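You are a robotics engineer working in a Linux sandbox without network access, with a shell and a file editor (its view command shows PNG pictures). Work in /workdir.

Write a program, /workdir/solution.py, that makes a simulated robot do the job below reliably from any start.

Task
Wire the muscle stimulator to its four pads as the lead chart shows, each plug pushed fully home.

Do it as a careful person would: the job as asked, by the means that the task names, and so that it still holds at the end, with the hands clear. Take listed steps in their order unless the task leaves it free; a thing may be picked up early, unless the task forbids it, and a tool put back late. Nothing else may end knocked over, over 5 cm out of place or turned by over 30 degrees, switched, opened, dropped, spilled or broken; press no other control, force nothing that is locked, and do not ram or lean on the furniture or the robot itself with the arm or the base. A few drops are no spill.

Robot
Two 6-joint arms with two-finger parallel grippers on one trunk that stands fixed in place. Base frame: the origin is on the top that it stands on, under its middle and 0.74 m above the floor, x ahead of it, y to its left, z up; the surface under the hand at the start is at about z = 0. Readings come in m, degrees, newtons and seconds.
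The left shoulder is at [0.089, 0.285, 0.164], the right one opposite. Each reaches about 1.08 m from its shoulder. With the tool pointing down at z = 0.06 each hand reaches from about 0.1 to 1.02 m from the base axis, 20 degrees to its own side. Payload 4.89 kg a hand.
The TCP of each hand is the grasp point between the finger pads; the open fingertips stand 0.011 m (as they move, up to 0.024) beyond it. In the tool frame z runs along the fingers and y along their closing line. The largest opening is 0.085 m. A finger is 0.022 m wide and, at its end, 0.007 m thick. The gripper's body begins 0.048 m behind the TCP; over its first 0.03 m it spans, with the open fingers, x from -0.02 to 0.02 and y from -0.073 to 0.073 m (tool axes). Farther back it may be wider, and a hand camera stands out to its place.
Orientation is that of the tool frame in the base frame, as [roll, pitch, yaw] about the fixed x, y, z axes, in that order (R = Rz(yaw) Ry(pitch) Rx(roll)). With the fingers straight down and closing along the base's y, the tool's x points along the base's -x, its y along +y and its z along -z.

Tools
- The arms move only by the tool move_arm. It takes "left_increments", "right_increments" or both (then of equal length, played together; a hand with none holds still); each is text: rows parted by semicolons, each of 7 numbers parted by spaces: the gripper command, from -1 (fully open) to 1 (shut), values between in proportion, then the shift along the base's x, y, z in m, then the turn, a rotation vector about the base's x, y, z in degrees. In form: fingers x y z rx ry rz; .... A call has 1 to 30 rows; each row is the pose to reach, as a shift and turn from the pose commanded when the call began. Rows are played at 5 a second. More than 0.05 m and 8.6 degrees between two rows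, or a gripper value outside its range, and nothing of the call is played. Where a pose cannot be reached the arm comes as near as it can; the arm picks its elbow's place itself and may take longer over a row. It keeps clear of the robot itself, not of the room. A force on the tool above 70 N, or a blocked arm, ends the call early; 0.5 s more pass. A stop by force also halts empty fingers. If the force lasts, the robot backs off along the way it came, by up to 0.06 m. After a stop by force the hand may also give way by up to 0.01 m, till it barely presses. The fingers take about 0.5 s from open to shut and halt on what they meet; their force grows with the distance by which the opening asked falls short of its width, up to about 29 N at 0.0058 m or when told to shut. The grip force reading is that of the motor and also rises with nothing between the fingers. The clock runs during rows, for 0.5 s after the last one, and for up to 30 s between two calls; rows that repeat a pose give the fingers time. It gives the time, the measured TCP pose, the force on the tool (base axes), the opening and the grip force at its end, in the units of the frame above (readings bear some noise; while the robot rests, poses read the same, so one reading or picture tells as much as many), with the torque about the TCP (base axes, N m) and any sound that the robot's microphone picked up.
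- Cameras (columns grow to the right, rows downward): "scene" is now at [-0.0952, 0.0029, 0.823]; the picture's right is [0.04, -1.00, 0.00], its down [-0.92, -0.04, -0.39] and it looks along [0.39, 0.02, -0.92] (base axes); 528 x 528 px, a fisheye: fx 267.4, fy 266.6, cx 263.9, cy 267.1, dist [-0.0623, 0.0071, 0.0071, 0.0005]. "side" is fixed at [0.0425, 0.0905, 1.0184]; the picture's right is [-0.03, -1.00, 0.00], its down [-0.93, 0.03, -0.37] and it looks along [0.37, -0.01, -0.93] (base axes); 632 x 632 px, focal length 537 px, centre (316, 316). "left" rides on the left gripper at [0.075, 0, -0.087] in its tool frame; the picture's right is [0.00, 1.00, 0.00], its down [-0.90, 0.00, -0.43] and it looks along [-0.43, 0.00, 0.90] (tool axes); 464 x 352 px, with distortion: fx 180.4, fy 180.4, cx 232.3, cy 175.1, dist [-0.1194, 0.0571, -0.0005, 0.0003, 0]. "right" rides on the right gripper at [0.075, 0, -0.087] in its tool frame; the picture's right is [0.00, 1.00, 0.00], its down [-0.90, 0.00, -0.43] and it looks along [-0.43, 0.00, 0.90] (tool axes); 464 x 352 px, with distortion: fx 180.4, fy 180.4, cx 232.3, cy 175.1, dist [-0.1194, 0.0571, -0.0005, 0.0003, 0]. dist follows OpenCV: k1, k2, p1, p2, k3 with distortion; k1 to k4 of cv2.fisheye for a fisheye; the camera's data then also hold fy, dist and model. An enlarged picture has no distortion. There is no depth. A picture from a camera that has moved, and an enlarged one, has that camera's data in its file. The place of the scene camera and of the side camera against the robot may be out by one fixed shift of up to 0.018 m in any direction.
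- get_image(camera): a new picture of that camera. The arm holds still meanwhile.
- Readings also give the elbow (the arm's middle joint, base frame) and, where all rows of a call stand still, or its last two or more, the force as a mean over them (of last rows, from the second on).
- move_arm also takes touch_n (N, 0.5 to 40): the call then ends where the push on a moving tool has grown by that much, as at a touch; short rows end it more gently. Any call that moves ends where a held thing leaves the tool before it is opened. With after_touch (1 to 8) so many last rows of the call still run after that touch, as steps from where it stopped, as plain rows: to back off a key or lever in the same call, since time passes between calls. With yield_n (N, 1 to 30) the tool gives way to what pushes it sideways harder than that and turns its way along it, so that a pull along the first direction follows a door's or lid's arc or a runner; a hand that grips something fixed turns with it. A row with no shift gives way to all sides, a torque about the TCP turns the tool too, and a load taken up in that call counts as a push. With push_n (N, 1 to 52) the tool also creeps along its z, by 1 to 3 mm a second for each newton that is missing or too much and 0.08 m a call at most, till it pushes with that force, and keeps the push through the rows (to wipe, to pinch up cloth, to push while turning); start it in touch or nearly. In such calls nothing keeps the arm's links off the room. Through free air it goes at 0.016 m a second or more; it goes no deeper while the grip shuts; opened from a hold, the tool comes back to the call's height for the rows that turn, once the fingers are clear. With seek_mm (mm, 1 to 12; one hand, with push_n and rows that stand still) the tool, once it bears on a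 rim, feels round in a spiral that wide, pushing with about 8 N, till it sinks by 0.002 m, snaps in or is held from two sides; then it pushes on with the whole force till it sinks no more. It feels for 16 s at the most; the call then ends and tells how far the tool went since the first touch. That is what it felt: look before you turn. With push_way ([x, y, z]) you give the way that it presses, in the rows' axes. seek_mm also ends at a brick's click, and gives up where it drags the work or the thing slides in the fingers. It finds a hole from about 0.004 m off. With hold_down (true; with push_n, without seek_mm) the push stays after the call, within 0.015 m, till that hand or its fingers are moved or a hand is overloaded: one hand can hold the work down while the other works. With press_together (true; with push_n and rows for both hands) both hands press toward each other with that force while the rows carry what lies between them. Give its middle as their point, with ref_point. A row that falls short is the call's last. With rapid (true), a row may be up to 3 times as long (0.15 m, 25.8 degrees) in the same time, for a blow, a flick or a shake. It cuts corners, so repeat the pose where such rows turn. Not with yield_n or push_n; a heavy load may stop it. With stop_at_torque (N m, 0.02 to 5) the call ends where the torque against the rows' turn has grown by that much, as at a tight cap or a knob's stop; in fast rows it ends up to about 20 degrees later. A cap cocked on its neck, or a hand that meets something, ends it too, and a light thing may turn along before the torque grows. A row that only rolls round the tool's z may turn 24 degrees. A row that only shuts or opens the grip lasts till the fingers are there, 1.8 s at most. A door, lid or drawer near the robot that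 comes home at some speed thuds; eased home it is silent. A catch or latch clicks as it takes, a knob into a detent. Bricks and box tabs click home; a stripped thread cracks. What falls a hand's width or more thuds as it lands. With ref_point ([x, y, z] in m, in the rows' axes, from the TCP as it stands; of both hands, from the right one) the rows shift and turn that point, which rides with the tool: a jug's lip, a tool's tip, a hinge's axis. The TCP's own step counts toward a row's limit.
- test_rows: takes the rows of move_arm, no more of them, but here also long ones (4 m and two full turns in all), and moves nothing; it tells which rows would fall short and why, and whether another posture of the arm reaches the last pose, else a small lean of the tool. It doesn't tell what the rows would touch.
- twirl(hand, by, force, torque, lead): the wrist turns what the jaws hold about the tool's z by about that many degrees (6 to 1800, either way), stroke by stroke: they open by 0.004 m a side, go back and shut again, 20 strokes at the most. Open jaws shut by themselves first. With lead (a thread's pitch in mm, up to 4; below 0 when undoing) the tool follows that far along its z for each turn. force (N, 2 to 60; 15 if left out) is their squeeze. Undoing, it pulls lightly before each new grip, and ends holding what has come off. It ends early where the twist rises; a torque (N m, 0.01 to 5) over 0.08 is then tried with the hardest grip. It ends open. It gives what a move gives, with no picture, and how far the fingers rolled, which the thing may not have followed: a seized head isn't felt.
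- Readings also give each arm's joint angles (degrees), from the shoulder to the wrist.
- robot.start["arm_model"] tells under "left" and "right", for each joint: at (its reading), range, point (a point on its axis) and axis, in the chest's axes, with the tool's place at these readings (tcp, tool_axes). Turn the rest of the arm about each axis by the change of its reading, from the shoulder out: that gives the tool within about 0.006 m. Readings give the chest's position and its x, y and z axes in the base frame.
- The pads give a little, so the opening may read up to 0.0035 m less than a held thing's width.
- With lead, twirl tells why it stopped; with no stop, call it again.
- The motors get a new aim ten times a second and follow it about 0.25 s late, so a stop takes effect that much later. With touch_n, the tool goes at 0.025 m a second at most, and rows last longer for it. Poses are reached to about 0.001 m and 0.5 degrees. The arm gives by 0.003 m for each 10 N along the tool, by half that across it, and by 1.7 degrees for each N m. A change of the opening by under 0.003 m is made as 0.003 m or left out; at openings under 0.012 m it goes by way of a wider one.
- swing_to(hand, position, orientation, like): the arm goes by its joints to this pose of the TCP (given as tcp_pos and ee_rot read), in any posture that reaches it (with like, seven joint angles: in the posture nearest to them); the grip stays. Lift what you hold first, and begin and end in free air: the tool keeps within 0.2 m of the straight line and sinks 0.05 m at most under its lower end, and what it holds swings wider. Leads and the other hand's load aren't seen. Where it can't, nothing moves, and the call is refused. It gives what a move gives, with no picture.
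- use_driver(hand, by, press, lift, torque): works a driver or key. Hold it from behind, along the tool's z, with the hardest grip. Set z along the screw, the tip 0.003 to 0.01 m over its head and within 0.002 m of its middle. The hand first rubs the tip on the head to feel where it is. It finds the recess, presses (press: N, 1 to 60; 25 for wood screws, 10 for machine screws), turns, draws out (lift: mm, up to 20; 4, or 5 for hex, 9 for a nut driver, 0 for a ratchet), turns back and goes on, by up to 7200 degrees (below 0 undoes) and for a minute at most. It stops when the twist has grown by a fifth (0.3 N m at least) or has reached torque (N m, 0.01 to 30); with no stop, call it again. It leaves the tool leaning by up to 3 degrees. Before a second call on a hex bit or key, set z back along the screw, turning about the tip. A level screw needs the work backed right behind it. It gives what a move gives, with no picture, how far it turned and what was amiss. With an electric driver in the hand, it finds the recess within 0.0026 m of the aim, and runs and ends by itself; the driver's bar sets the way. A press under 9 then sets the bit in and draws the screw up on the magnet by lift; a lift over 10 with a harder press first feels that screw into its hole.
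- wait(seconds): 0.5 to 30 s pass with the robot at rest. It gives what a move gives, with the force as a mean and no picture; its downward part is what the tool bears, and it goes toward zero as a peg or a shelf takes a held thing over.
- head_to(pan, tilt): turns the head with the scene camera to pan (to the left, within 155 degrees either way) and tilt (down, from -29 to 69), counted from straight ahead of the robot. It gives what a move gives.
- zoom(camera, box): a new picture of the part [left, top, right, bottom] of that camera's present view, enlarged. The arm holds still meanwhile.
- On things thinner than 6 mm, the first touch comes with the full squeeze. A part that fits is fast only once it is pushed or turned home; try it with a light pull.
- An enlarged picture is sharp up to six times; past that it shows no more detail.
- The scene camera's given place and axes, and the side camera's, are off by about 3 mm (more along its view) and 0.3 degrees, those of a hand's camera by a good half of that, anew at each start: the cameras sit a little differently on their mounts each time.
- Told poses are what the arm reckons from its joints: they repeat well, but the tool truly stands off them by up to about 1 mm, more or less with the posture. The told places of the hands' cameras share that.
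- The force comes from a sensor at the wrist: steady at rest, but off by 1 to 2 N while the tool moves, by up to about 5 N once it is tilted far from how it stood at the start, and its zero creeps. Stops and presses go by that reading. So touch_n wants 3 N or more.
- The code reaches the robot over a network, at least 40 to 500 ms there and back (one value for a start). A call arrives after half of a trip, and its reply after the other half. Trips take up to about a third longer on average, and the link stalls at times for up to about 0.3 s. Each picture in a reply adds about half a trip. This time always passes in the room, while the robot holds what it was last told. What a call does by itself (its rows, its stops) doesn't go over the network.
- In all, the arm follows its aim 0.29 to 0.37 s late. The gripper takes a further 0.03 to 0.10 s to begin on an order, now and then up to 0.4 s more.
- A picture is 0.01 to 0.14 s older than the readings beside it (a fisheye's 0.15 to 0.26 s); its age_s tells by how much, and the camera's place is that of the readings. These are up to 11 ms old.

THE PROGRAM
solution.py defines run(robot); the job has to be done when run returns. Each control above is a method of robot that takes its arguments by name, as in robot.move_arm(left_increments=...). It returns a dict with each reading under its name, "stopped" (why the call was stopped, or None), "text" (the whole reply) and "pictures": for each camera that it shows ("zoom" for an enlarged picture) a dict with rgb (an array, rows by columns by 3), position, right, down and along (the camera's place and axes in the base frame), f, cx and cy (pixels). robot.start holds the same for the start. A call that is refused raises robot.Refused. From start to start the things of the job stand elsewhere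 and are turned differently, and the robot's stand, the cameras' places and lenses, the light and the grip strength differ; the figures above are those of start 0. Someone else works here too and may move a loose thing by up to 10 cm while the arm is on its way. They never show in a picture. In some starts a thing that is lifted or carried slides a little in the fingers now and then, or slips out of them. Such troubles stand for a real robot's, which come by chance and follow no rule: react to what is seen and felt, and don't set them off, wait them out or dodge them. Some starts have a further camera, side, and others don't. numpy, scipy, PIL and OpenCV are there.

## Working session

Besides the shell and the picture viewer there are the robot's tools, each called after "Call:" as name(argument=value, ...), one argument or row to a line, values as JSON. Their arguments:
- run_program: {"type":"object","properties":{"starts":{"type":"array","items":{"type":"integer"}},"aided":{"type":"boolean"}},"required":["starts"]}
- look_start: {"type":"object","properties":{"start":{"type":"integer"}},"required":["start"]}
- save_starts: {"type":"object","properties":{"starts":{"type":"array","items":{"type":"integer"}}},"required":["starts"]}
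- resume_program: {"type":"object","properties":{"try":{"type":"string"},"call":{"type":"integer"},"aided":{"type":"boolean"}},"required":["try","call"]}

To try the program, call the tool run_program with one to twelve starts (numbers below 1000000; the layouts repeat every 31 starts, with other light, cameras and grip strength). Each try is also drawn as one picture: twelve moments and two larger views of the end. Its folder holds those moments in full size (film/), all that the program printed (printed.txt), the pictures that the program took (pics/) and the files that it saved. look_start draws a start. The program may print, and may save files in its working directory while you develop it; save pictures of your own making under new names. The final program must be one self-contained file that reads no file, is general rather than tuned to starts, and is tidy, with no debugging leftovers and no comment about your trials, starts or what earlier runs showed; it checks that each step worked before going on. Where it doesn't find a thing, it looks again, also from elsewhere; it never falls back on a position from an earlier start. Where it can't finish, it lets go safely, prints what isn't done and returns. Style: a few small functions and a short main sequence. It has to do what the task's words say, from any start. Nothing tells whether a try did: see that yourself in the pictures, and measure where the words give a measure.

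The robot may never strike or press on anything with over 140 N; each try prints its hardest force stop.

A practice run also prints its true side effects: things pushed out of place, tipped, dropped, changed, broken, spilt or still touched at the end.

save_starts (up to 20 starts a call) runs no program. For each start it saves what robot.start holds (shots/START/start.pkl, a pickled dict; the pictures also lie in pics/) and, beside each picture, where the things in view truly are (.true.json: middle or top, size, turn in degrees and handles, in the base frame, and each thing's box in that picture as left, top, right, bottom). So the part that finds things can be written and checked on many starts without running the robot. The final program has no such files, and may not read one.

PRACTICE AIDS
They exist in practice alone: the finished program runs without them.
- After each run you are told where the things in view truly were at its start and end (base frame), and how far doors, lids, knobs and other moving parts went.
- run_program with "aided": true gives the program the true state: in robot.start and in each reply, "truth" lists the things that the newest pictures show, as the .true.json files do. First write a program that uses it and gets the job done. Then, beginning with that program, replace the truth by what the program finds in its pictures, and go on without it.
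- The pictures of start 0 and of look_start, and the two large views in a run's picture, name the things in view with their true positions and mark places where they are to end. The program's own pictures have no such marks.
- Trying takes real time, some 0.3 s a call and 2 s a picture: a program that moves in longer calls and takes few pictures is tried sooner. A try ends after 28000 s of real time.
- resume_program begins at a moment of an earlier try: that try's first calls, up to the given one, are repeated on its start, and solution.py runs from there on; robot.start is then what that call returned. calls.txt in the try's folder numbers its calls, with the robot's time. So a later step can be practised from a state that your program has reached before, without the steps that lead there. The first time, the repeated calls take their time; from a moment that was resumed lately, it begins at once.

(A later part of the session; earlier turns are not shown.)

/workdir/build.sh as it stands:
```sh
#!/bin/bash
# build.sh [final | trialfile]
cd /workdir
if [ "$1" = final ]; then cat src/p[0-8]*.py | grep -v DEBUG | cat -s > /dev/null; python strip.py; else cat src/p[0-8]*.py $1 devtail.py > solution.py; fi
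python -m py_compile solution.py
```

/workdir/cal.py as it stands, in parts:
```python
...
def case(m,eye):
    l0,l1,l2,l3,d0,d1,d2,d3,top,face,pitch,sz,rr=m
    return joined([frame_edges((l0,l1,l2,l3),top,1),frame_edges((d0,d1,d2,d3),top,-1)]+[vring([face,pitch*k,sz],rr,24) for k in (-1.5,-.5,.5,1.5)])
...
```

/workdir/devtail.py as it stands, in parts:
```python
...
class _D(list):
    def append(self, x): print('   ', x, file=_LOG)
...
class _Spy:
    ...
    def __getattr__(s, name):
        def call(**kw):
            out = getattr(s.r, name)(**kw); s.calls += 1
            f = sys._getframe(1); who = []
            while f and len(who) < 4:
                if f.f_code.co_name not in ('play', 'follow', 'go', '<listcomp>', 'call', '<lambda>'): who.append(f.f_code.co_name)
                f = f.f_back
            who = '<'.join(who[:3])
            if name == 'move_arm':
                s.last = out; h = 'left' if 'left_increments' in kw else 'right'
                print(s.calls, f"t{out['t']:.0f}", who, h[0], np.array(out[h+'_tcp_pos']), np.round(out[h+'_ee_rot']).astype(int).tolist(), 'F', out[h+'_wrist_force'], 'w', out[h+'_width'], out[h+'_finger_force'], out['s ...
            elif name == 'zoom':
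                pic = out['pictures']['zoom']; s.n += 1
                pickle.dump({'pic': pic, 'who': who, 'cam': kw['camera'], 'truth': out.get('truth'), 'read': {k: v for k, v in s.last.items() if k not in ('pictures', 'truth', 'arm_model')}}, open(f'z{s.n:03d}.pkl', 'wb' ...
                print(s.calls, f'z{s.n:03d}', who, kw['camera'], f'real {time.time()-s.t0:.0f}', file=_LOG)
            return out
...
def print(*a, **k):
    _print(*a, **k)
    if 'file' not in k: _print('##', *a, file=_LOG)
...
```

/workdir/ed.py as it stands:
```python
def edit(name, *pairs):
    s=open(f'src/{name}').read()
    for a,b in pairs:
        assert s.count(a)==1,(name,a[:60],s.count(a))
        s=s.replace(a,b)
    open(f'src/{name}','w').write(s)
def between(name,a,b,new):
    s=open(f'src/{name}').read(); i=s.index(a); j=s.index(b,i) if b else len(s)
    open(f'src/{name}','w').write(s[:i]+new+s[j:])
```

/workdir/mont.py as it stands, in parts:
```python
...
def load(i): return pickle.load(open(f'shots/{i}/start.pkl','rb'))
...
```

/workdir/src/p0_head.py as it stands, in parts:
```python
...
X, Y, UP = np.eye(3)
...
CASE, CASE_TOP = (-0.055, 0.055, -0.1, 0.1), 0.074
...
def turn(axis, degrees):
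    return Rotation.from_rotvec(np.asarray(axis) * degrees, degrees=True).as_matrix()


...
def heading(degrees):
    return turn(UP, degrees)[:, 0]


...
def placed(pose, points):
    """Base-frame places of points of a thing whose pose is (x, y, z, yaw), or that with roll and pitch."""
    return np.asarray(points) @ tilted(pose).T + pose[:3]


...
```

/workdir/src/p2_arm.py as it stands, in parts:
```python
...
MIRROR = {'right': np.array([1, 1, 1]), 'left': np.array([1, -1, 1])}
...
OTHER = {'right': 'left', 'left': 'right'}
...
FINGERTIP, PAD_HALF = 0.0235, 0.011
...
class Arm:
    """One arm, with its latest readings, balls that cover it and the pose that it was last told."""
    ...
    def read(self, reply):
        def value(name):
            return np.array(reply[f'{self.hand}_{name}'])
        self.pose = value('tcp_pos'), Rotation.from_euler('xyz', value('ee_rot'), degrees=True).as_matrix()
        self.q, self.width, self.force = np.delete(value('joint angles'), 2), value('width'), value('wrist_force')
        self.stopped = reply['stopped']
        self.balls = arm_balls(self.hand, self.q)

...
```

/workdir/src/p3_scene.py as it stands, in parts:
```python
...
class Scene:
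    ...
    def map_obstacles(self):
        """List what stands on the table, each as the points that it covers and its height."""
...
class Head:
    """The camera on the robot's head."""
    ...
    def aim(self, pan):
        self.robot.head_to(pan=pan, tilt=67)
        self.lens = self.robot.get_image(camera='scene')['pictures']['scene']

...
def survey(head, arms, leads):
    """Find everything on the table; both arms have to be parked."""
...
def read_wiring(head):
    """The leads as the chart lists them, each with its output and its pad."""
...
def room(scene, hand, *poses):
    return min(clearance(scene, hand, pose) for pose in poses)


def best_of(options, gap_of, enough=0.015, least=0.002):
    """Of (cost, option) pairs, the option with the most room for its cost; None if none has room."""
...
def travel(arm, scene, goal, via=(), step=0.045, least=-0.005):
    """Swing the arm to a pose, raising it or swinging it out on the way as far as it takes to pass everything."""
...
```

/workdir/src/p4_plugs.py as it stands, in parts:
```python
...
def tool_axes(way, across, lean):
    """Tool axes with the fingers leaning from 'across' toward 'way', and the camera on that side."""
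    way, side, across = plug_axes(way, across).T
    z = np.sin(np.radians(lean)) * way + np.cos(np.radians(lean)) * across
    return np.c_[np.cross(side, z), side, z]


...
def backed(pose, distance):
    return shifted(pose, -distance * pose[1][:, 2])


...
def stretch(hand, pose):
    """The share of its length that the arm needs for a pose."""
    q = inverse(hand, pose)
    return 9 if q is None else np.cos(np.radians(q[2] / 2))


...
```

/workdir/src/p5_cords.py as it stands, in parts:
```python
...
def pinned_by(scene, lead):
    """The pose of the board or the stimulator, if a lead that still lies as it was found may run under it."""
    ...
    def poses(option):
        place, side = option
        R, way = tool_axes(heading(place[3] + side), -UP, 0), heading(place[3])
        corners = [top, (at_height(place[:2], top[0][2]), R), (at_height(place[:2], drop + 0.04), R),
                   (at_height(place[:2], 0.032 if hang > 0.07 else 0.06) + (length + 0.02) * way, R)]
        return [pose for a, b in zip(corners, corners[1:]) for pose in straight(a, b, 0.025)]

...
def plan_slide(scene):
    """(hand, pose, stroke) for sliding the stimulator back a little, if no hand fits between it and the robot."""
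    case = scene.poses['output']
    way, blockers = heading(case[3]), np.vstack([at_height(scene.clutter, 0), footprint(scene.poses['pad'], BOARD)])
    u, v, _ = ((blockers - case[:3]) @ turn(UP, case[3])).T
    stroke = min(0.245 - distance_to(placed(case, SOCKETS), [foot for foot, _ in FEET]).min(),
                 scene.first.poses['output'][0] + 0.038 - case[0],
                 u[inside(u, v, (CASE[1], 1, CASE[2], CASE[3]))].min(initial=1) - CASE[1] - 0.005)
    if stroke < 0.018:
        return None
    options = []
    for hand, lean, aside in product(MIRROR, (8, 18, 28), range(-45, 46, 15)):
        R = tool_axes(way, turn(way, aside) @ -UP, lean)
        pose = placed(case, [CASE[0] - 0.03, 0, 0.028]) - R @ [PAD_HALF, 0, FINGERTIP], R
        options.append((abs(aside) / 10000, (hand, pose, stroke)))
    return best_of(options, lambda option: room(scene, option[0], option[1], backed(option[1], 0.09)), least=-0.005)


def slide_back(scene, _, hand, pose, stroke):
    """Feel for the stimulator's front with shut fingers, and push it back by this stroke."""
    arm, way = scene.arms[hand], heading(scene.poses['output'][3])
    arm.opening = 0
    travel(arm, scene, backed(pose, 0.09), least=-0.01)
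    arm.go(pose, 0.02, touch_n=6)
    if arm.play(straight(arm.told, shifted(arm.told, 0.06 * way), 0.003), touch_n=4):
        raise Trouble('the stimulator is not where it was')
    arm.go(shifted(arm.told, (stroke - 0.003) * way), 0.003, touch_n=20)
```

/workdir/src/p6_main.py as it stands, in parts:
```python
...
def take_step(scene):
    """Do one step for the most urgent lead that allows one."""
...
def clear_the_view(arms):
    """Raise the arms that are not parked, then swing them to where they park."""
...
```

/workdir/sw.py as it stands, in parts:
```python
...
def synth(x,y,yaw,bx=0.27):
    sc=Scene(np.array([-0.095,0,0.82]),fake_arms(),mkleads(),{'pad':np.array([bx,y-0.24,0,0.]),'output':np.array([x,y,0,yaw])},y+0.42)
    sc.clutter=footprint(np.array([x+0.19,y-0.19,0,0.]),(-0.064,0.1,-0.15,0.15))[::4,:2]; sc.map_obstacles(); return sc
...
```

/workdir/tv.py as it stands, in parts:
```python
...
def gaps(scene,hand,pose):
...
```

View /workdir/v/p6.png

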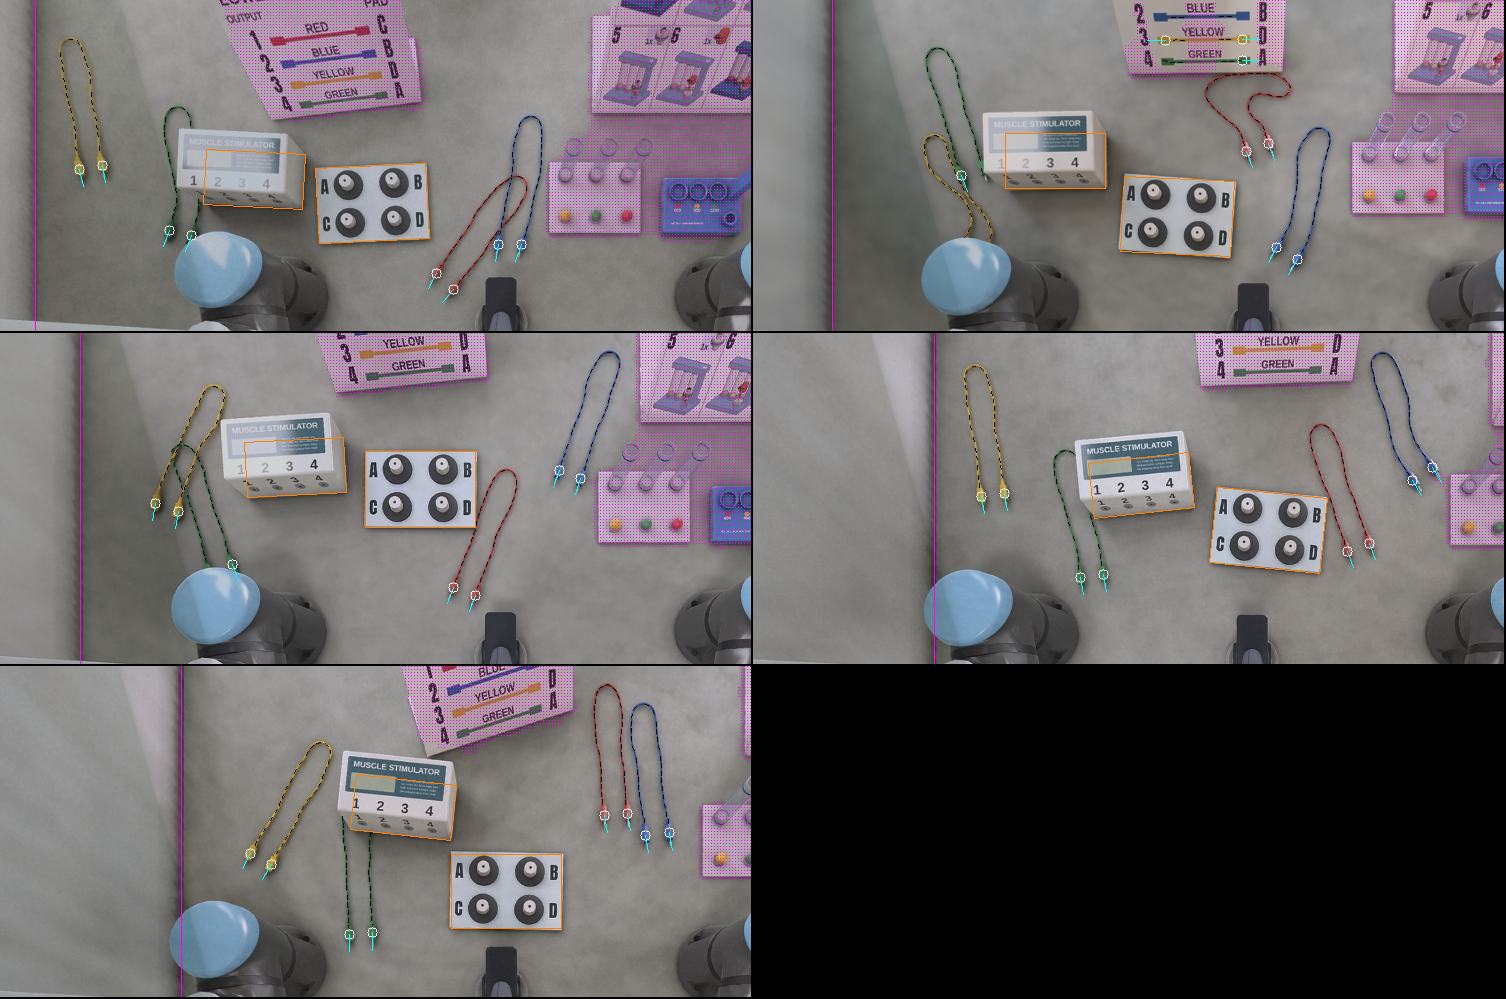

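View /workdir/v/p0.png

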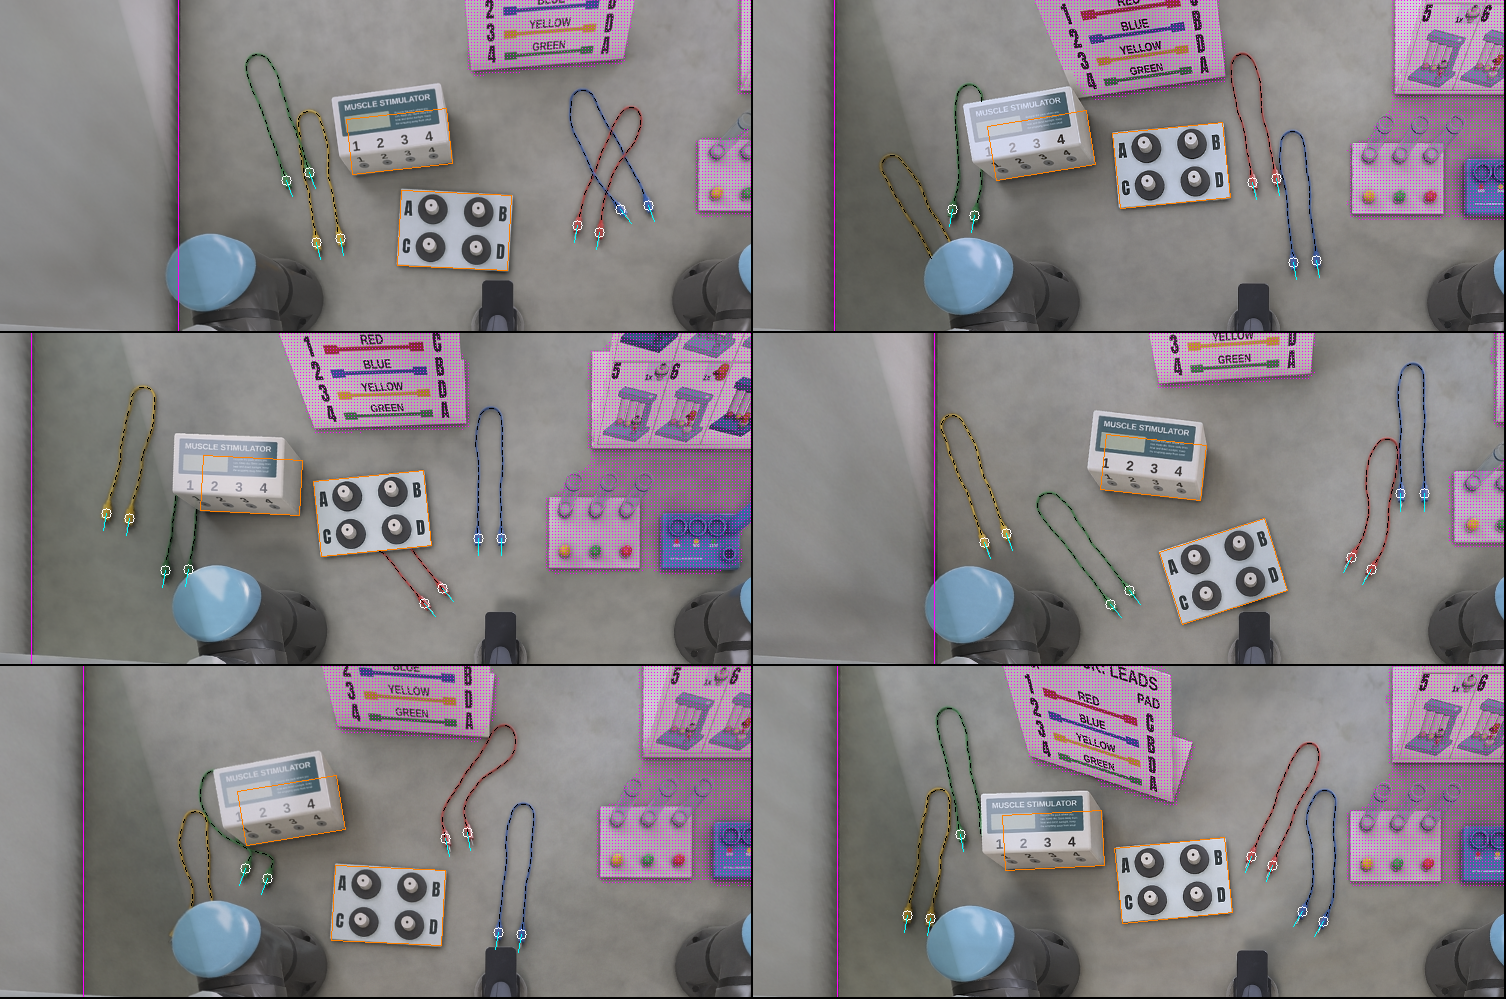

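```bash
cd /workdir && cat > sl.py <<'E'
from sw import *
for y in (0.35,0.4,0.45,0.5,0.55):
  for x in (0.285,0.30,0.32):
    sc=synth(x,y,-3.); case=sc.poses['output']; way=heading(case[3]); line=f'{x} {y}'
    for hand in MIRROR:
      for d in (0.03,0.015):
        best=(-9,)
        for lean,aside,v in product((5,12,20,30),range(-60,61,10),(0,)):
            R = tool_axes(way, turn(way, aside) @ -UP, lean)
            pose = placed(case, [CASE[0] - d, v, 0.028]) - R @ [PAD_HALF, 0, FINGERTIP], R
            g=room(sc,hand,pose,backed(pose,0.06)); g=min(g,(0.985-stretch(hand,pose))/3)
            if g>best[0]: best=(round(g,3),lean,aside,v,pose)
        line+=f' | {hand[0]} {d} {best[0]*1e3:.0f} {best[1:3]}'
    print(line,gaps(sc,'left',best[4]))
E
python sl.py
```

```text
0.285 0.35 | r 0.03 26 (5, 40) | r 0.015 17 (20, 30) | l 0.03 15 (12, 50) | l 0.015 15 (12, 50) ([44, -4, 157, 125, 135, -134], [8494, 31, 133, 15, 37, 85, 17, 112, 121, 452, 145])
0.3 0.35 | r 0.03 31 (12, 40) | r 0.015 17 (20, 20) | l 0.03 15 (12, 50) | l 0.015 15 (12, 50) ([41, -3, 157, 128, 136, -137], [8503, 31, 133, 15, 35, 80, 20, 117, 119, 441, 152])
0.32 0.35 | r 0.03 31 (12, 40) | r 0.015 17 (20, 20) | l 0.03 15 (12, 50) | l 0.015 15 (12, 50) ([38, -1, 156, 133, 137, -141], [8515, 31, 133, 15, 35, 74, 24, 125, 117, 425, 163])
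0.285 0.4 | r 0.03 9 (5, 50) | r 0.015 15 (12, 50) | l 0.03 -55 (5, -60) | l 0.015 -4 (5, 60) ([36, 2, 158, 121, 141, -132], [8525, 22, 117, -4, 21, 65, 15, 107, 118, 412, 160])
0.3 0.4 | r 0.03 22 (5, 40) | r 0.015 16 (12, 40) | l 0.03 -4 (5, 60) | l 0.015 -4 (5, 60) ([33, 3, 157, 125, 142, -134], [8531, 22, 117, -4, 21, 59, 20, 113, 117, 404, 169])
0.32 0.4 | r 0.03 29 (5, 30) | r 0.015 16 (12, 40) | l 0.03 -4 (5, 60) | l 0.015 -4 (5, 60) ([31, 6, 156, 128, 143, -138], [8539, 22, 117, -4, 21, 55, 27, 123, 115, 397, 181])
0.285 0.45 | r 0.03 -10 (5, 60) | r 0.015 3 (5, 40) | l 0.03 -16 (5, -60) | l 0.015 -10 (5, -60) ([-90, 3, 148, 91, 88, 88], [8267, 22, 163, -4, 130, 180, -10, 38, 140, 561, 373])
0.3 0.45 | r 0.03 3 (5, 30) | r 0.015 14 (5, 40) | l 0.03 -9 (5, -60) | l 0.015 -4 (5, -60) ([-87, 4, 147, 91, 85, 90], [8267, 22, 175, -4, 130, 179, -3, 43, 142, 569, 380])
0.32 0.45 | r 0.03 21 (5, 40) | r 0.015 15 (12, 50) | l 0.03 -4 (5, -60) | l 0.015 -4 (5, -60) ([-83, 5, 145, 91, 81, 92], [8267, 22, 175, -4, 130, 178, 8, 53, 143, 579, 379])
0.285 0.5 | r 0.03 -17 (5, 20) | r 0.015 -4 (5, 40) | l 0.03 11 (5, -50) | l 0.015 9 (5, -50) ([-90, -2, 145, 93, 88, 88], [8243, 32, 162, 9, 127, 172, 18, 59, 141, 530, 341])
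0.3 0.5 | r 0.03 -4 (5, 40) | r 0.015 7 (5, 40) | l 0.03 11 (5, -50) | l 0.015 9 (5, -50) ([-88, -1, 144, 93, 85, 90], [8243, 32, 166, 9, 127, 170, 24, 65, 143, 537, 348])
0.32 0.5 | r 0.03 10 (5, 50) | r 0.015 14 (5, 40) | l 0.03 11 (5, -50) | l 0.015 15 (12, -50) ([-90, -1, 145, 94, 80, 88], [8246, 31, 181, 15, 125, 172, 17, 62, 145, 533, 345])
0.285 0.55 | r 0.03 -25 (5, 50) | r 0.015 -10 (5, 50) | l 0.03 28 (12, -40) | l 0.015 17 (20, -50) ([-103, 3, 143, 93, 82, 80], [8203, 29, 166, 17, 122, 166, 34, 72, 144, 561, 372])
0.3 0.55 | r 0.03 -10 (5, 50) | r 0.015 1 (5, 50) | l 0.03 31 (12, -40) | l 0.015 17 (20, -50) ([-100, 3, 142, 93, 80, 82], [8203, 29, 180, 17, 122, 163, 38, 76, 145, 564, 375])
0.32 0.55 | r 0.03 4 (5, 50) | r 0.015 9 (5, 50) | l 0.03 31 (12, -40) | l 0.015 17 (30, -50) ([-105, 3, 145, 94, 74, 78], [8217, 25, 201, 17, 120, 168, 22, 67, 148, 564, 375])
```

```bash
cd /workdir && python - <<'E'
from ed import *
edit('p5_cords.py',
 ("""    for hand, lean, aside in product(MIRROR, (8, 18, 28), range(-45, 46, 15)):
        R = tool_axes(way, turn(way, aside) @ -UP, lean)
        pose = placed(case, [CASE[0] - 0.03, 0, 0.028]) - R @ [PAD_HALF, 0, FINGERTIP], R
        options.append((abs(aside) / 10000, (hand, pose, stroke)))
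    return best_of(options, lambda option: room(scene, option[0], option[1], backed(option[1], 0.09)), least=-0.005)
""","""    for hand, lean, aside, before in product(MIRROR, (12, 5), range(-60, 61, 10), (0.03, 0.022)):
        R = tool_axes(way, turn(way, aside) @ -UP, lean)
        pose = placed(case, [CASE[0] - before, 0, 0.028]) - R @ [PAD_HALF, 0, FINGERTIP], R
        options.append((abs(aside) / 20000 - lean / 3000 - before / 2, (hand, pose, stroke)))
    return best_of(options, lambda option: room(scene, option[0], option[1], backed(option[1], 0.06)), least=-0.005)
"""),
 ("travel(arm, scene, backed(pose, 0.09), least=-0.01)","travel(arm, scene, backed(pose, 0.06), least=-0.01)"),
 ("[0] + 0.038 - case[0]","[0] + 0.036 - case[0]"),
)
E
cat > sl.py <<'E'
from sw import *
for y in (0.35,0.4,0.45,0.5,0.55):
  for x in (0.285,0.30,0.32):
    sc=synth(x,y,-3.); sc.first=sc; sc.clutter=sc.clutter+[0.03,0]; sc.map_obstacles(); t0=time.time(); c=plan_slide(sc); o=''
    if c:
        try: travel(sc.arms[c[0]],sc,backed(c[1],0.06),least=-0.01); o=f'rows {sc.arms[c[0]].rows}'
        except Trouble as t: o=str(t)
        print(x,y,c[0],round(c[2],3),c[1][1][:,2].round(2).tolist(),round(room(sc,c[0],c[1]),3),round(stretch(c[0],c[1]),2),o,round(time.time()-t0,1))
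    else: print(x,y,None)
E
python sl.py; python - <<'E'
import pickle
s=pickle.load(open('/workdir/shots/0/start.pkl','rb')); print(s.keys()); print(s['text'][:600])
E
```

```text
0.285 0.35 right 0.036 [0.23, 0.48, -0.85] 0.015 0.68 rows 31 0.4
0.3 0.35 right 0.036 [0.23, 0.32, -0.92] 0.023 0.73 rows 29 0.3
0.32 0.35 right 0.036 [0.22, 0.16, -0.96] 0.028 0.78 rows 27 0.3
0.285 0.4 right 0.036 [0.11, 0.49, -0.86] 0.015 0.74 rows 30 0.4
0.3 0.4 right 0.036 [0.25, 0.74, -0.63] 0.015 0.69 rows 36 0.4
0.32 0.4 right 0.036 [0.23, 0.48, -0.85] 0.023 0.75 rows 31 0.4
0.285 0.45 right 0.036 [0.12, 0.63, -0.76] -0.003 0.76 rows 32 0.8
0.3 0.45 right 0.036 [0.11, 0.49, -0.86] 0.011 0.8 rows 30 0.4
0.32 0.45 right 0.036 [0.11, 0.49, -0.86] 0.019 0.81 rows 31 0.4
0.285 0.5 left 0.036 [0.05, -0.77, -0.64] 0.011 0.29 rows 45 0.4
0.3 0.5 left 0.036 [0.05, -0.77, -0.64] 0.011 0.3 rows 41 0.3
0.32 0.5 left 0.036 [0.17, -0.76, -0.63] 0.01 0.29 rows 45 0.4
0.285 0.55 left 0.036 [0.17, -0.64, -0.75] 0.028 0.3 rows 41 0.2
0.3 0.55 left 0.036 [0.17, -0.64, -0.75] 0.031 0.3 rows 41 0.2
0.32 0.55 left 0.033 [0.18, -0.5, -0.85] 0.02 0.27 rows 39 0.1
dict_keys(['stopped', 'text', 't', 'left_tcp_pos', 'left_ee_rot', 'left_wrist_force', 'left_wrist_torque', 'left_width', 'left_finger_force', 'left_joint angles', 'left_elbow', 'right_tcp_pos', 'right_ee_rot', 'right_wrist_force', 'right_wrist_torque', 'right_width', 'right_finger_force', 'right_joint angles', 'right_elbow', 'chest position', 'chest axes', 'head pan, tilt', 'pictures', 'arm_model'])
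t: 0.0
left_tcp_pos: [0.4823, 0.3732, 0.3081]
left_ee_rot: [180.0, 0.0, -179.9]
left_wrist_force: [0.0, 0.0, 0.0]
left_wrist_torque: [0.0, 0.0, 0.0]
left_width: 0.0851
left_finger_force: 0.1
left_joint angles: [-12.1, -12.0, 0.0, 106.3, 94.3, 89.9, -12.1]
left_elbow: [-0.024, 0.395, 0.58]
right_tcp_pos: [0.553, -0.0936, 0.3317]
right_ee_rot: [-180.0, 0.0, 180.0]
right_wrist_force: [0.0, 0.0, 0.0]
right_wrist_torque: [0.0, 0.0, 0.0]
right_width: 0.0851
right_finger_force: 0.0
right_joint angles: [20.4, 11.4, 0.0, 79.6, 91.0, 90.0, 20.5]
right_elbow: [0.136, -0.384, 0.5809]
chest position: [0.0,
```

```bash
cd /workdir && python - <<'E'
s=open('devtail.py').read()
s=s.replace("""out[h+'_finger_force'], out['stopped'] or '', file=_LOG)""","""out[h+'_finger_force'], ('oF '+str(out[OTHER[h]+'_wrist_force'])) if np.abs(out[OTHER[h]+'_wrist_force']).max()>4 else '', {k: v for k, v in out.items() if k not in s.start and k != 'truth'} or '', [l for l in out['text'].split('\\n') if 'sound' in l or 'click' in l or 'thud' in l] or '', (out['stopped'] or '')[:90].replace('stopped in ','').replace('the force on the tool changed by as much as was asked','TOUCH'), file=_LOG)""")
open('devtail.py','w').write(s)
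E
cat > t7.py <<'E'


def trial(robot):
    arms, head, leads = {hand: Arm(robot, hand) for hand in MIRROR}, Head(robot), []
    head.aim(0)
    for _ in range(5):
        clear_the_view(arms)
        leads = leads or read_wiring(head)
        scene = survey(head, arms, leads)
        print([(l.colour, l.letter, l.pad) for l in leads], scene.poses)
        if not plan_slide(scene) and all(pinned_by(scene, l) is None for l in leads):
            return
        take_step(scene)
E
./build.sh t7.py
```

```text
(no output)
```

Call:
run_program(
  starts=[11,2,6,14,17,7],
  aided=true,
)

```text
start 11: the program ran to its end; ended at 170 s after 96 calls; force stops 0; side effects: none; picture: runs/022_start11/film.png
truly, at the start (base frame, m): red lead middle [0.328, -0.045, 0.002]; red plug middle [0.185, -0.004, 0.006], turned -97.0 degrees; red plug middle [0.179, -0.05, 0.006], turned -97.0 degrees; blue lead middle [0.486, -0.162, 0.002]; blue plug middle [0.35, -0.1, 0.006], turned -106.0 degrees; blue plug middle [0.338, -0.144, 0.006], turned -106.0 degrees; yellow lead middle [0.453, 0.624, 0.002]; yellow plug middle [0.329, 0.707, 0.006], turned -115.0 degrees; yellow plug middle [0.309, 0.665, 0.006], turned -115.0 degrees; green lead middle [0.34, 0.429, 0.002]; green plug middle [0.2, 0.481, 0.006], turned -102.0 degrees; green plug middle [0.191, 0.437, 0.006], turned -102.0 degrees; lead chart middle [0.575, 0.189, 0.089], turned -85.0 degrees; muscle stimulator middle [0.336, 0.394, 0.038], turned -89.0 degrees; clear tube middle [0.345, -0.225, 0.064], turned 180.0 degrees; pad board middle [0.261, 0.154, 0.014], turned -94.0 degrees
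truly, at the end (base frame, m): red lead middle [0.281, 0.092, 0.028]; red plug middle [0.226, 0.201, 0.041], turned 110.0 degrees; red plug middle [0.172, -0.055, 0.006], turned -47.0 degrees; blue lead middle [0.486, -0.162, 0.002]; blue plug middle [0.35, -0.1, 0.006], turned -106.0 degrees; blue plug middle [0.338, -0.144, 0.006], turned -106.0 degrees; yellow lead middle [0.453, 0.624, 0.002]; yellow plug middle [0.329, 0.707, 0.006], turned -115.0 degrees; yellow plug middle [0.309, 0.665, 0.006], turned -115.0 degrees; green lead middle [0.309, 0.438, 0.007]; green plug middle [0.192, 0.5, 0.006], turned 99.0 degrees; green plug middle [0.199, 0.433, 0.006], turned -99.0 degrees
[('red', 'C', 2), ('blue', 'B', 1), ('yellow', 'D', 3), ('green', 'A', 0)] {'pad': array([ 0.264,  0.154,  0.   , -3.   ]), 'output': array([0.342, 0.398, 0.   , 0.   ])}
green lead: it does not come up freely
[('red', 'C', 2), ('blue', 'B', 1), ('yellow', 'D', 3), ('green', 'A', 0)] {'pad': array([ 0.264,  0.154,  0.   , -3.   ]), 'output': array([0.34 , 0.398, 0.   , 3.   ])}
[('red', 'C', 2), ('blue', 'B', 1), ('yellow', 'D', 3), ('green', 'A', 0)] {'pad': array([ 0.264,  0.154,  0.   , -3.   ]), 'output': array([0.354, 0.398, 0.   , 0.   ])}
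green lead: it does not come up freely
[('red', 'C', 2), ('blue', 'B', 1), ('yellow', 'D', 3), ('green', 'A', 0)] {'pad': array([ 0.264,  0.154,  0.   , -3.   ]), 'output': array([0.354, 0.398, 0.   , 0.   ])}
green lead: something lies in the way of the fingers
[('red', 'C', 2), ('blue', 'B', 1), ('yellow', 'D', 3), ('green', 'A', 0)] {'pad': array([ 0.264,  0.154,  0.   , -3.   ]), 'output': array([0.354, 0.398, 0.   , 0.   ])}

start 2: the program ran to its end; ended at 227 s after 85 calls; force stops 1, the hardest at 70 N; side effects: spine leaflet was pushed out of place; picture: runs/022_start2/film.png
truly, at the start (base frame, m): red lead middle [0.241, 0.224, 0.002]; red plug middle [0.113, 0.149, 0.006], turned -50.0 degrees; red plug middle [0.142, 0.113, 0.006], turned -51.0 degrees; blue lead middle [0.389, 0.022, 0.002]; blue plug middle [0.242, 0.045, 0.006], turned -90.0 degrees; blue plug middle [0.242, -0.001, 0.006], turned -90.0 degrees; yellow lead middle [0.429, 0.727, 0.002]; yellow plug middle [0.289, 0.779, 0.006], turned -101.0 degrees; yellow plug middle [0.28, 0.734, 0.006], turned -101.0 degrees; green lead middle [0.319, 0.622, 0.002]; green plug middle [0.175, 0.662, 0.006], turned -96.0 degrees; green plug middle [0.17, 0.616, 0.006], turned -96.0 degrees; muscle stimulator middle [0.346, 0.495, 0.038], turned -92.0 degrees; clear tube middle [0.295, -0.125, 0.064], turned 180.0 degrees; lead chart middle [0.529, 0.222, 0.089], turned -88.0 degrees; clear tube middle [0.295, -0.185, 0.064], turned 180.0 degrees
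truly, at the end (base frame, m): red lead middle [0.648, -0.085, 0.018]; red plug middle [0.831, -0.038, 0.009], turned -69.0 degrees; red plug middle [0.466, -0.087, 0.006], turned -129.0 degrees; blue lead middle [0.389, 0.022, 0.002]; blue plug middle [0.242, 0.045, 0.006], turned -90.0 degrees; blue plug middle [0.242, -0.001, 0.006], turned -90.0 degrees; yellow lead middle [0.429, 0.727, 0.002]; yellow plug middle [0.289, 0.779, 0.006], turned -101.0 degrees; yellow plug middle [0.28, 0.734, 0.006], turned -101.0 degrees; green lead middle [0.227, 0.649, 0.016]; green plug middle [0.127, 0.664, 0.006], turned -37.0 degrees; green plug middle [0.145, 0.589, 0.008], turned 53.0 degrees
[('red', 'C', 2), ('blue', 'B', 1), ('yellow', 'D', 3), ('green', 'A', 0)] {'pad': array([0.3  , 0.256, 0.   , 6.   ]), 'output': array([ 0.356,  0.5  ,  0.   , -3.   ])}
green lead: it does not come up freely
[('red', 'C', 2), ('blue', 'B', 1), ('yellow', 'D', 3), ('green', 'A', 0)] {'pad': array([0.3  , 0.256, 0.   , 6.   ]), 'output': array([ 0.356,  0.5  ,  0.   , -3.   ])}
green lead: it does not come up freely
[('red', 'C', 2), ('blue', 'B', 1), ('yellow', 'D', 3), ('green', 'A', 0)] {'pad': array([0.3  , 0.256, 0.   , 6.   ]), 'output': array([ 0.328,  0.506,  0.   , 15.   ])}
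[('red', 'C', 2), ('blue', 'B', 1), ('yellow', 'D', 3), ('green', 'A', 0)] {'pad': array([0.3  , 0.256, 0.   , 6.   ]), 'output': array([ 0.338,  0.508,  0.   , 12.   ])}
[('red', 'C', 2), ('blue', 'B', 1), ('yellow', 'D', 3), ('green', 'A', 0)] {'pad': array([ 0.296,  0.246,  0.   , 18.   ]), 'output': array([ 0.338,  0.508,  0.   , 12.   ])}
green lead: it does not come up freely

start 6: the program ran to its end; ended at 266 s after 108 calls; force stops 0; side effects: spine leaflet was pushed out of place; picture: runs/022_start6/film.png
truly, at the start (base frame, m): red lead middle [0.207, 0.025, 0.002]; red plug middle [0.103, 0.129, 0.006], turned -122.0 degrees; red plug middle [0.072, 0.095, 0.006], turned -129.0 degrees; blue lead middle [0.305, -0.044, 0.003]; blue plug middle [0.16, 0.007, 0.006], turned -99.0 degrees; blue plug middle [0.159, -0.041, 0.006], turned -107.0 degrees; yellow lead middle [0.459, 0.841, 0.002]; yellow plug middle [0.309, 0.837, 0.006], turned -80.0 degrees; yellow plug middle [0.318, 0.792, 0.006], turned -80.0 degrees; green lead middle [0.326, 0.636, 0.002]; green plug middle [0.187, 0.659, 0.006], turned -106.0 degrees; green plug middle [0.175, 0.616, 0.006], turned -106.0 degrees; lead chart middle [0.491, 0.314, 0.089], turned -83.0 degrees; clear tube middle [0.295, -0.125, 0.064], turned 180.0 degrees; clear tube middle [0.295, -0.185, 0.064], turned 180.0 degrees; pad board middle [0.243, 0.255, 0.014], turned -87.0 degrees
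truly, at the end (base frame, m): red lead middle [0.241, 0.423, 0.059]; red plug middle [0.204, 0.298, 0.043], turned 38.0 degrees; red plug middle [0.239, 0.561, 0.035], turned 85.0 degrees; blue lead middle [0.307, -0.038, 0.002]; blue plug middle [0.166, 0.01, 0.006], turned -86.0 degrees; blue plug middle [0.16, -0.04, 0.006], turned -107.0 degrees; yellow lead middle [0.459, 0.841, 0.002]; yellow plug middle [0.309, 0.837, 0.006], turned -80.0 degrees; yellow plug middle [0.318, 0.792, 0.006], turned -80.0 degrees; green lead middle [0.634, -0.054, 0.004]; green plug middle [0.802, -0.029, 0.009], turned 15.0 degrees; green plug middle [0.406, 0.055, 0.006], turned 63.0 degrees
[('red', 'C', 2), ('blue', 'B', 1), ('yellow', 'D', 3), ('green', 'A', 0)] {'pad': array([0.254, 0.256, 0.   , 3.   ]), 'output': array([ 0.304,  0.492,  0.   , -3.   ])}
green lead: the left arm did not get there: stopped in row 6 (left hand): the force on the tool changed by as much as was asked; the commanded pose now lies on the row's line, as far along as the tool got
[('red', 'C', 2), ('blue', 'B', 1), ('yellow', 'D', 3), ('green', 'A', 0)] {'pad': array([0.254, 0.256, 0.   , 3.   ]), 'output': array([ 0.314,  0.492,  0.   , -3.   ])}
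[('red', 'C', 2), ('blue', 'B', 1), ('yellow', 'D', 3), ('green', 'A', 0)] {'pad': array([0.254, 0.256, 0.   , 3.   ]), 'output': array([ 0.314,  0.492,  0.   , -3.   ])}
red lead: the left arm did not get there: stopped in row 4 (left hand): the force on the tool changed by as much as was asked; the commanded pose now lies on the row's line, as far along as the tool got
[('red', 'C', 2), ('blue', 'B', 1), ('yellow', 'D', 3), ('green', 'A', 0)] {'pad': array([0.254, 0.256, 0.   , 3.   ]), 'output': array([ 0.32 ,  0.492,  0.   , -3.   ])}
[('red', 'C', 2), ('blue', 'B', 1), ('yellow', 'D', 3), ('green', 'A', 0)] {'pad': array([0.254, 0.256, 0.   , 3.   ]), 'output': array([ 0.32 ,  0.492,  0.   , -3.   ])}
red lead: there is no room to hold the stimulator

start 14: the program ran to its end; ended at 171 s after 64 calls; force stops 0; side effects: none; picture: runs/022_start14/film.png
truly, at the start (base frame, m): red lead middle [0.239, 0.173, 0.013]; red plug middle [0.121, 0.124, 0.006], turned -58.0 degrees; red plug middle [0.146, 0.085, 0.006], turned -58.0 degrees; blue lead middle [0.401, -0.006, 0.002]; blue plug middle [0.253, -0.025, 0.006], turned -74.0 degrees; blue plug middle [0.266, -0.069, 0.006], turned -74.0 degrees; yellow lead middle [0.278, 0.602, 0.002]; yellow plug middle [0.151, 0.68, 0.006], turned -113.0 degrees; yellow plug middle [0.133, 0.637, 0.006], turned -113.0 degrees; green lead middle [0.289, 0.464, 0.002]; green plug middle [0.185, 0.571, 0.006], turned -127.0 degrees; green plug middle [0.158, 0.535, 0.006], turned -127.0 degrees; lead chart middle [0.487, 0.278, 0.089], turned -83.0 degrees; clear tube middle [0.345, -0.175, 0.064], turned 180.0 degrees; pad board middle [0.272, 0.195, 0.014], turned -87.0 degrees; muscle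 stimulator middle [0.332, 0.441, 0.038], turned -88.0 degrees
truly, at the end (base frame, m): red lead middle [0.304, -0.047, 0.017]; red plug middle [0.417, -0.023, 0.009], turned -131.0 degrees; red plug middle [0.162, 0.048, 0.006], turned -135.0 degrees; blue lead middle [0.402, -0.004, 0.002]; blue plug middle [0.253, -0.025, 0.006], turned -74.0 degrees; blue plug middle [0.268, -0.063, 0.006], turned -78.0 degrees; yellow lead middle [0.278, 0.602, 0.002]; yellow plug middle [0.151, 0.68, 0.006], turned -113.0 degrees; yellow plug middle [0.133, 0.637, 0.006], turned -113.0 degrees; green lead middle [0.289, 0.464, 0.002]; green plug middle [0.185, 0.571, 0.006], turned -127.0 degrees; green plug middle [0.158, 0.535, 0.006], turned -127.0 degrees
[('red', 'C', 2), ('blue', 'B', 1), ('yellow', 'D', 3), ('green', 'A', 0)] {'pad': array([0.284, 0.2  , 0.   , 3.   ]), 'output': array([0.348, 0.452, 0.   , 3.   ])}
green lead: the green lead is not where it was
[('red', 'C', 2), ('blue', 'B', 1), ('yellow', 'D', 3), ('green', 'A', 0)] {'pad': array([0.284, 0.2  , 0.   , 3.   ]), 'output': array([0.348, 0.452, 0.   , 3.   ])}
green lead: there is no room to take it
[('red', 'C', 2), ('blue', 'B', 1), ('yellow', 'D', 3), ('green', 'A', 0)] {'pad': array([0.284, 0.2  , 0.   , 3.   ]), 'output': array([0.348, 0.452, 0.   , 3.   ])}
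green lead: there is no room to take it
red lead: the red plug is not where it should be
[('red', 'C', 2), ('blue', 'B', 1), ('yellow', 'D', 3), ('green', 'A', 0)] {'pad': array([0.284, 0.2  , 0.   , 3.   ]), 'output': array([0.348, 0.452, 0.   , 3.   ])}
green lead: the green lead is not where it was
[('red', 'C', 2), ('blue', 'B', 1), ('yellow', 'D', 3), ('green', 'A', 0)] {'pad': array([0.284, 0.2  , 0.   , 3.   ]), 'output': array([0.348, 0.452, 0.   , 3.   ])}
green lead: the green lead is not where it was

start 17: the program ran to its end; ended at 134 s after 47 calls; force stops 0; side effects: none; picture: runs/022_start17/film.png
truly, at the start (base frame, m): red lead middle [0.274, 0.053, 0.002]; red plug middle [0.15, 0.137, 0.006], turned -115.0 degrees; red plug middle [0.131, 0.095, 0.006], turned -115.0 degrees; blue lead middle [0.389, -0.109, 0.002]; blue plug middle [0.266, -0.024, 0.006], turned -116.0 degrees; blue plug middle [0.246, -0.066, 0.006], turned -116.0 degrees; yellow lead middle [0.394, 0.772, 0.002]; yellow plug middle [0.252, 0.727, 0.006], turned -64.0 degrees; yellow plug middle [0.272, 0.686, 0.006], turned -64.0 degrees; green lead middle [0.391, 0.605, 0.002]; green plug middle [0.246, 0.575, 0.006], turned -69.0 degrees; green plug middle [0.262, 0.532, 0.006], turned -69.0 degrees; clear tube middle [0.345, -0.175, 0.064], turned 180.0 degrees; lead chart middle [0.615, 0.263, 0.089], turned -94.0 degrees; pad board middle [0.295, 0.204, 0.015], turned -88.0 degrees; clear tube middle [0.345, -0.235, 0.064], turned 180.0 degrees
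truly, at the end (base frame, m): red lead middle [0.717, -0.025, 0.02]; red plug middle [0.799, 0.059, 0.013], turned 166.0 degrees; red plug middle [0.557, -0.122, 0.006], turned 132.0 degrees; blue lead middle [0.395, -0.134, 0.005]; blue plug middle [0.529, 0.02, 0.006], turned 175.0 degrees; blue plug middle [0.226, -0.04, 0.006], turned -146.0 degrees; yellow lead middle [0.394, 0.772, 0.002]; yellow plug middle [0.252, 0.727, 0.006], turned -64.0 degrees; yellow plug middle [0.272, 0.686, 0.006], turned -64.0 degrees; green lead middle [0.391, 0.605, 0.002]; green plug middle [0.246, 0.575, 0.006], turned -69.0 degrees; green plug middle [0.262, 0.532, 0.006], turned -69.0 degrees
[('red', 'C', 2), ('blue', 'B', 1), ('yellow', 'D', 3), ('green', 'A', 0)] {'pad': array([0.3 , 0.21, 0.  , 3.  ]), 'output': array([ 0.398,  0.466,  0.   , 21.   ])}
[('red', 'C', 2), ('blue', 'B', 1), ('yellow', 'D', 3), ('green', 'A', 0)] {'pad': array([0.296, 0.212, 0.   , 0.   ]), 'output': array([ 0.398,  0.466,  0.   , 21.   ])}
[('red', 'C', 2), ('blue', 'B', 1), ('yellow', 'D', 3), ('green', 'A', 0)] {'pad': array([0.296, 0.212, 0.   , 0.   ]), 'output': array([ 0.398,  0.466,  0.   , 21.   ])}

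start 7: the program ran to its end; ended at 53 s after 27 calls; force stops 0; side effects: none; picture: runs/022_start7/film.png
truly, at the start (base frame, m): red lead middle [0.465, 0.011, 0.002]; red plug middle [0.356, 0.012, 0.006], turned -73.0 degrees; red plug middle [0.37, -0.031, 0.006], turned -73.0 degrees; blue lead middle [0.293, -0.109, 0.002]; blue plug middle [0.166, -0.046, 0.006], turned -121.0 degrees; blue plug middle [0.143, -0.086, 0.006], turned -121.0 degrees; yellow lead middle [0.289, 0.583, 0.002]; yellow plug middle [0.168, 0.57, 0.006], turned -111.0 degrees; yellow plug middle [0.152, 0.527, 0.006], turned -111.0 degrees; green lead middle [0.455, 0.596, 0.002]; green plug middle [0.308, 0.573, 0.006], turned -73.0 degrees; green plug middle [0.321, 0.53, 0.006], turned -73.0 degrees; lead chart middle [0.575, 0.093, 0.089], turned -89.0 degrees; clear tube middle [0.345, -0.225, 0.064], turned 180.0 degrees; pad board middle [0.229, 0.149, 0.014], turned -94.0 degrees; clear tube middle [0.345, -0.285, 0.064], turned 180.0 degrees
truly, at the end (base frame, m): red lead middle [0.465, 0.011, 0.002]; red plug middle [0.356, 0.012, 0.006], turned -73.0 degrees; red plug middle [0.37, -0.031, 0.006], turned -73.0 degrees; blue lead middle [0.293, -0.109, 0.002]; blue plug middle [0.166, -0.046, 0.006], turned -121.0 degrees; blue plug middle [0.143, -0.086, 0.006], turned -121.0 degrees; yellow lead middle [0.289, 0.583, 0.002]; yellow plug middle [0.168, 0.57, 0.006], turned -111.0 degrees; yellow plug middle [0.152, 0.527, 0.006], turned -111.0 degrees; green lead middle [0.455, 0.596, 0.002]; green plug middle [0.308, 0.573, 0.006], turned -73.0 degrees; green plug middle [0.321, 0.53, 0.006], turned -73.0 degrees
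[('red', 'C', 2), ('blue', 'B', 1), ('yellow', 'D', 3), ('green', 'A', 0)] {'pad': array([ 0.228,  0.152,  0.   , -3.   ]), 'output': array([0.338, 0.396, 0.   , 0.   ])}
red lead: the right arm did not get there: stopped in row 7 (right hand): the force on the tool changed by as much as was asked; the commanded pose now lies on the row's line, as far along as the tool got
[('red', 'C', 2), ('blue', 'B', 1), ('yellow', 'D', 3), ('green', 'A', 0)] {'pad': array([ 0.228,  0.152,  0.   , -3.   ]), 'output': array([0.352, 0.396, 0.   , 0.   ])}
```

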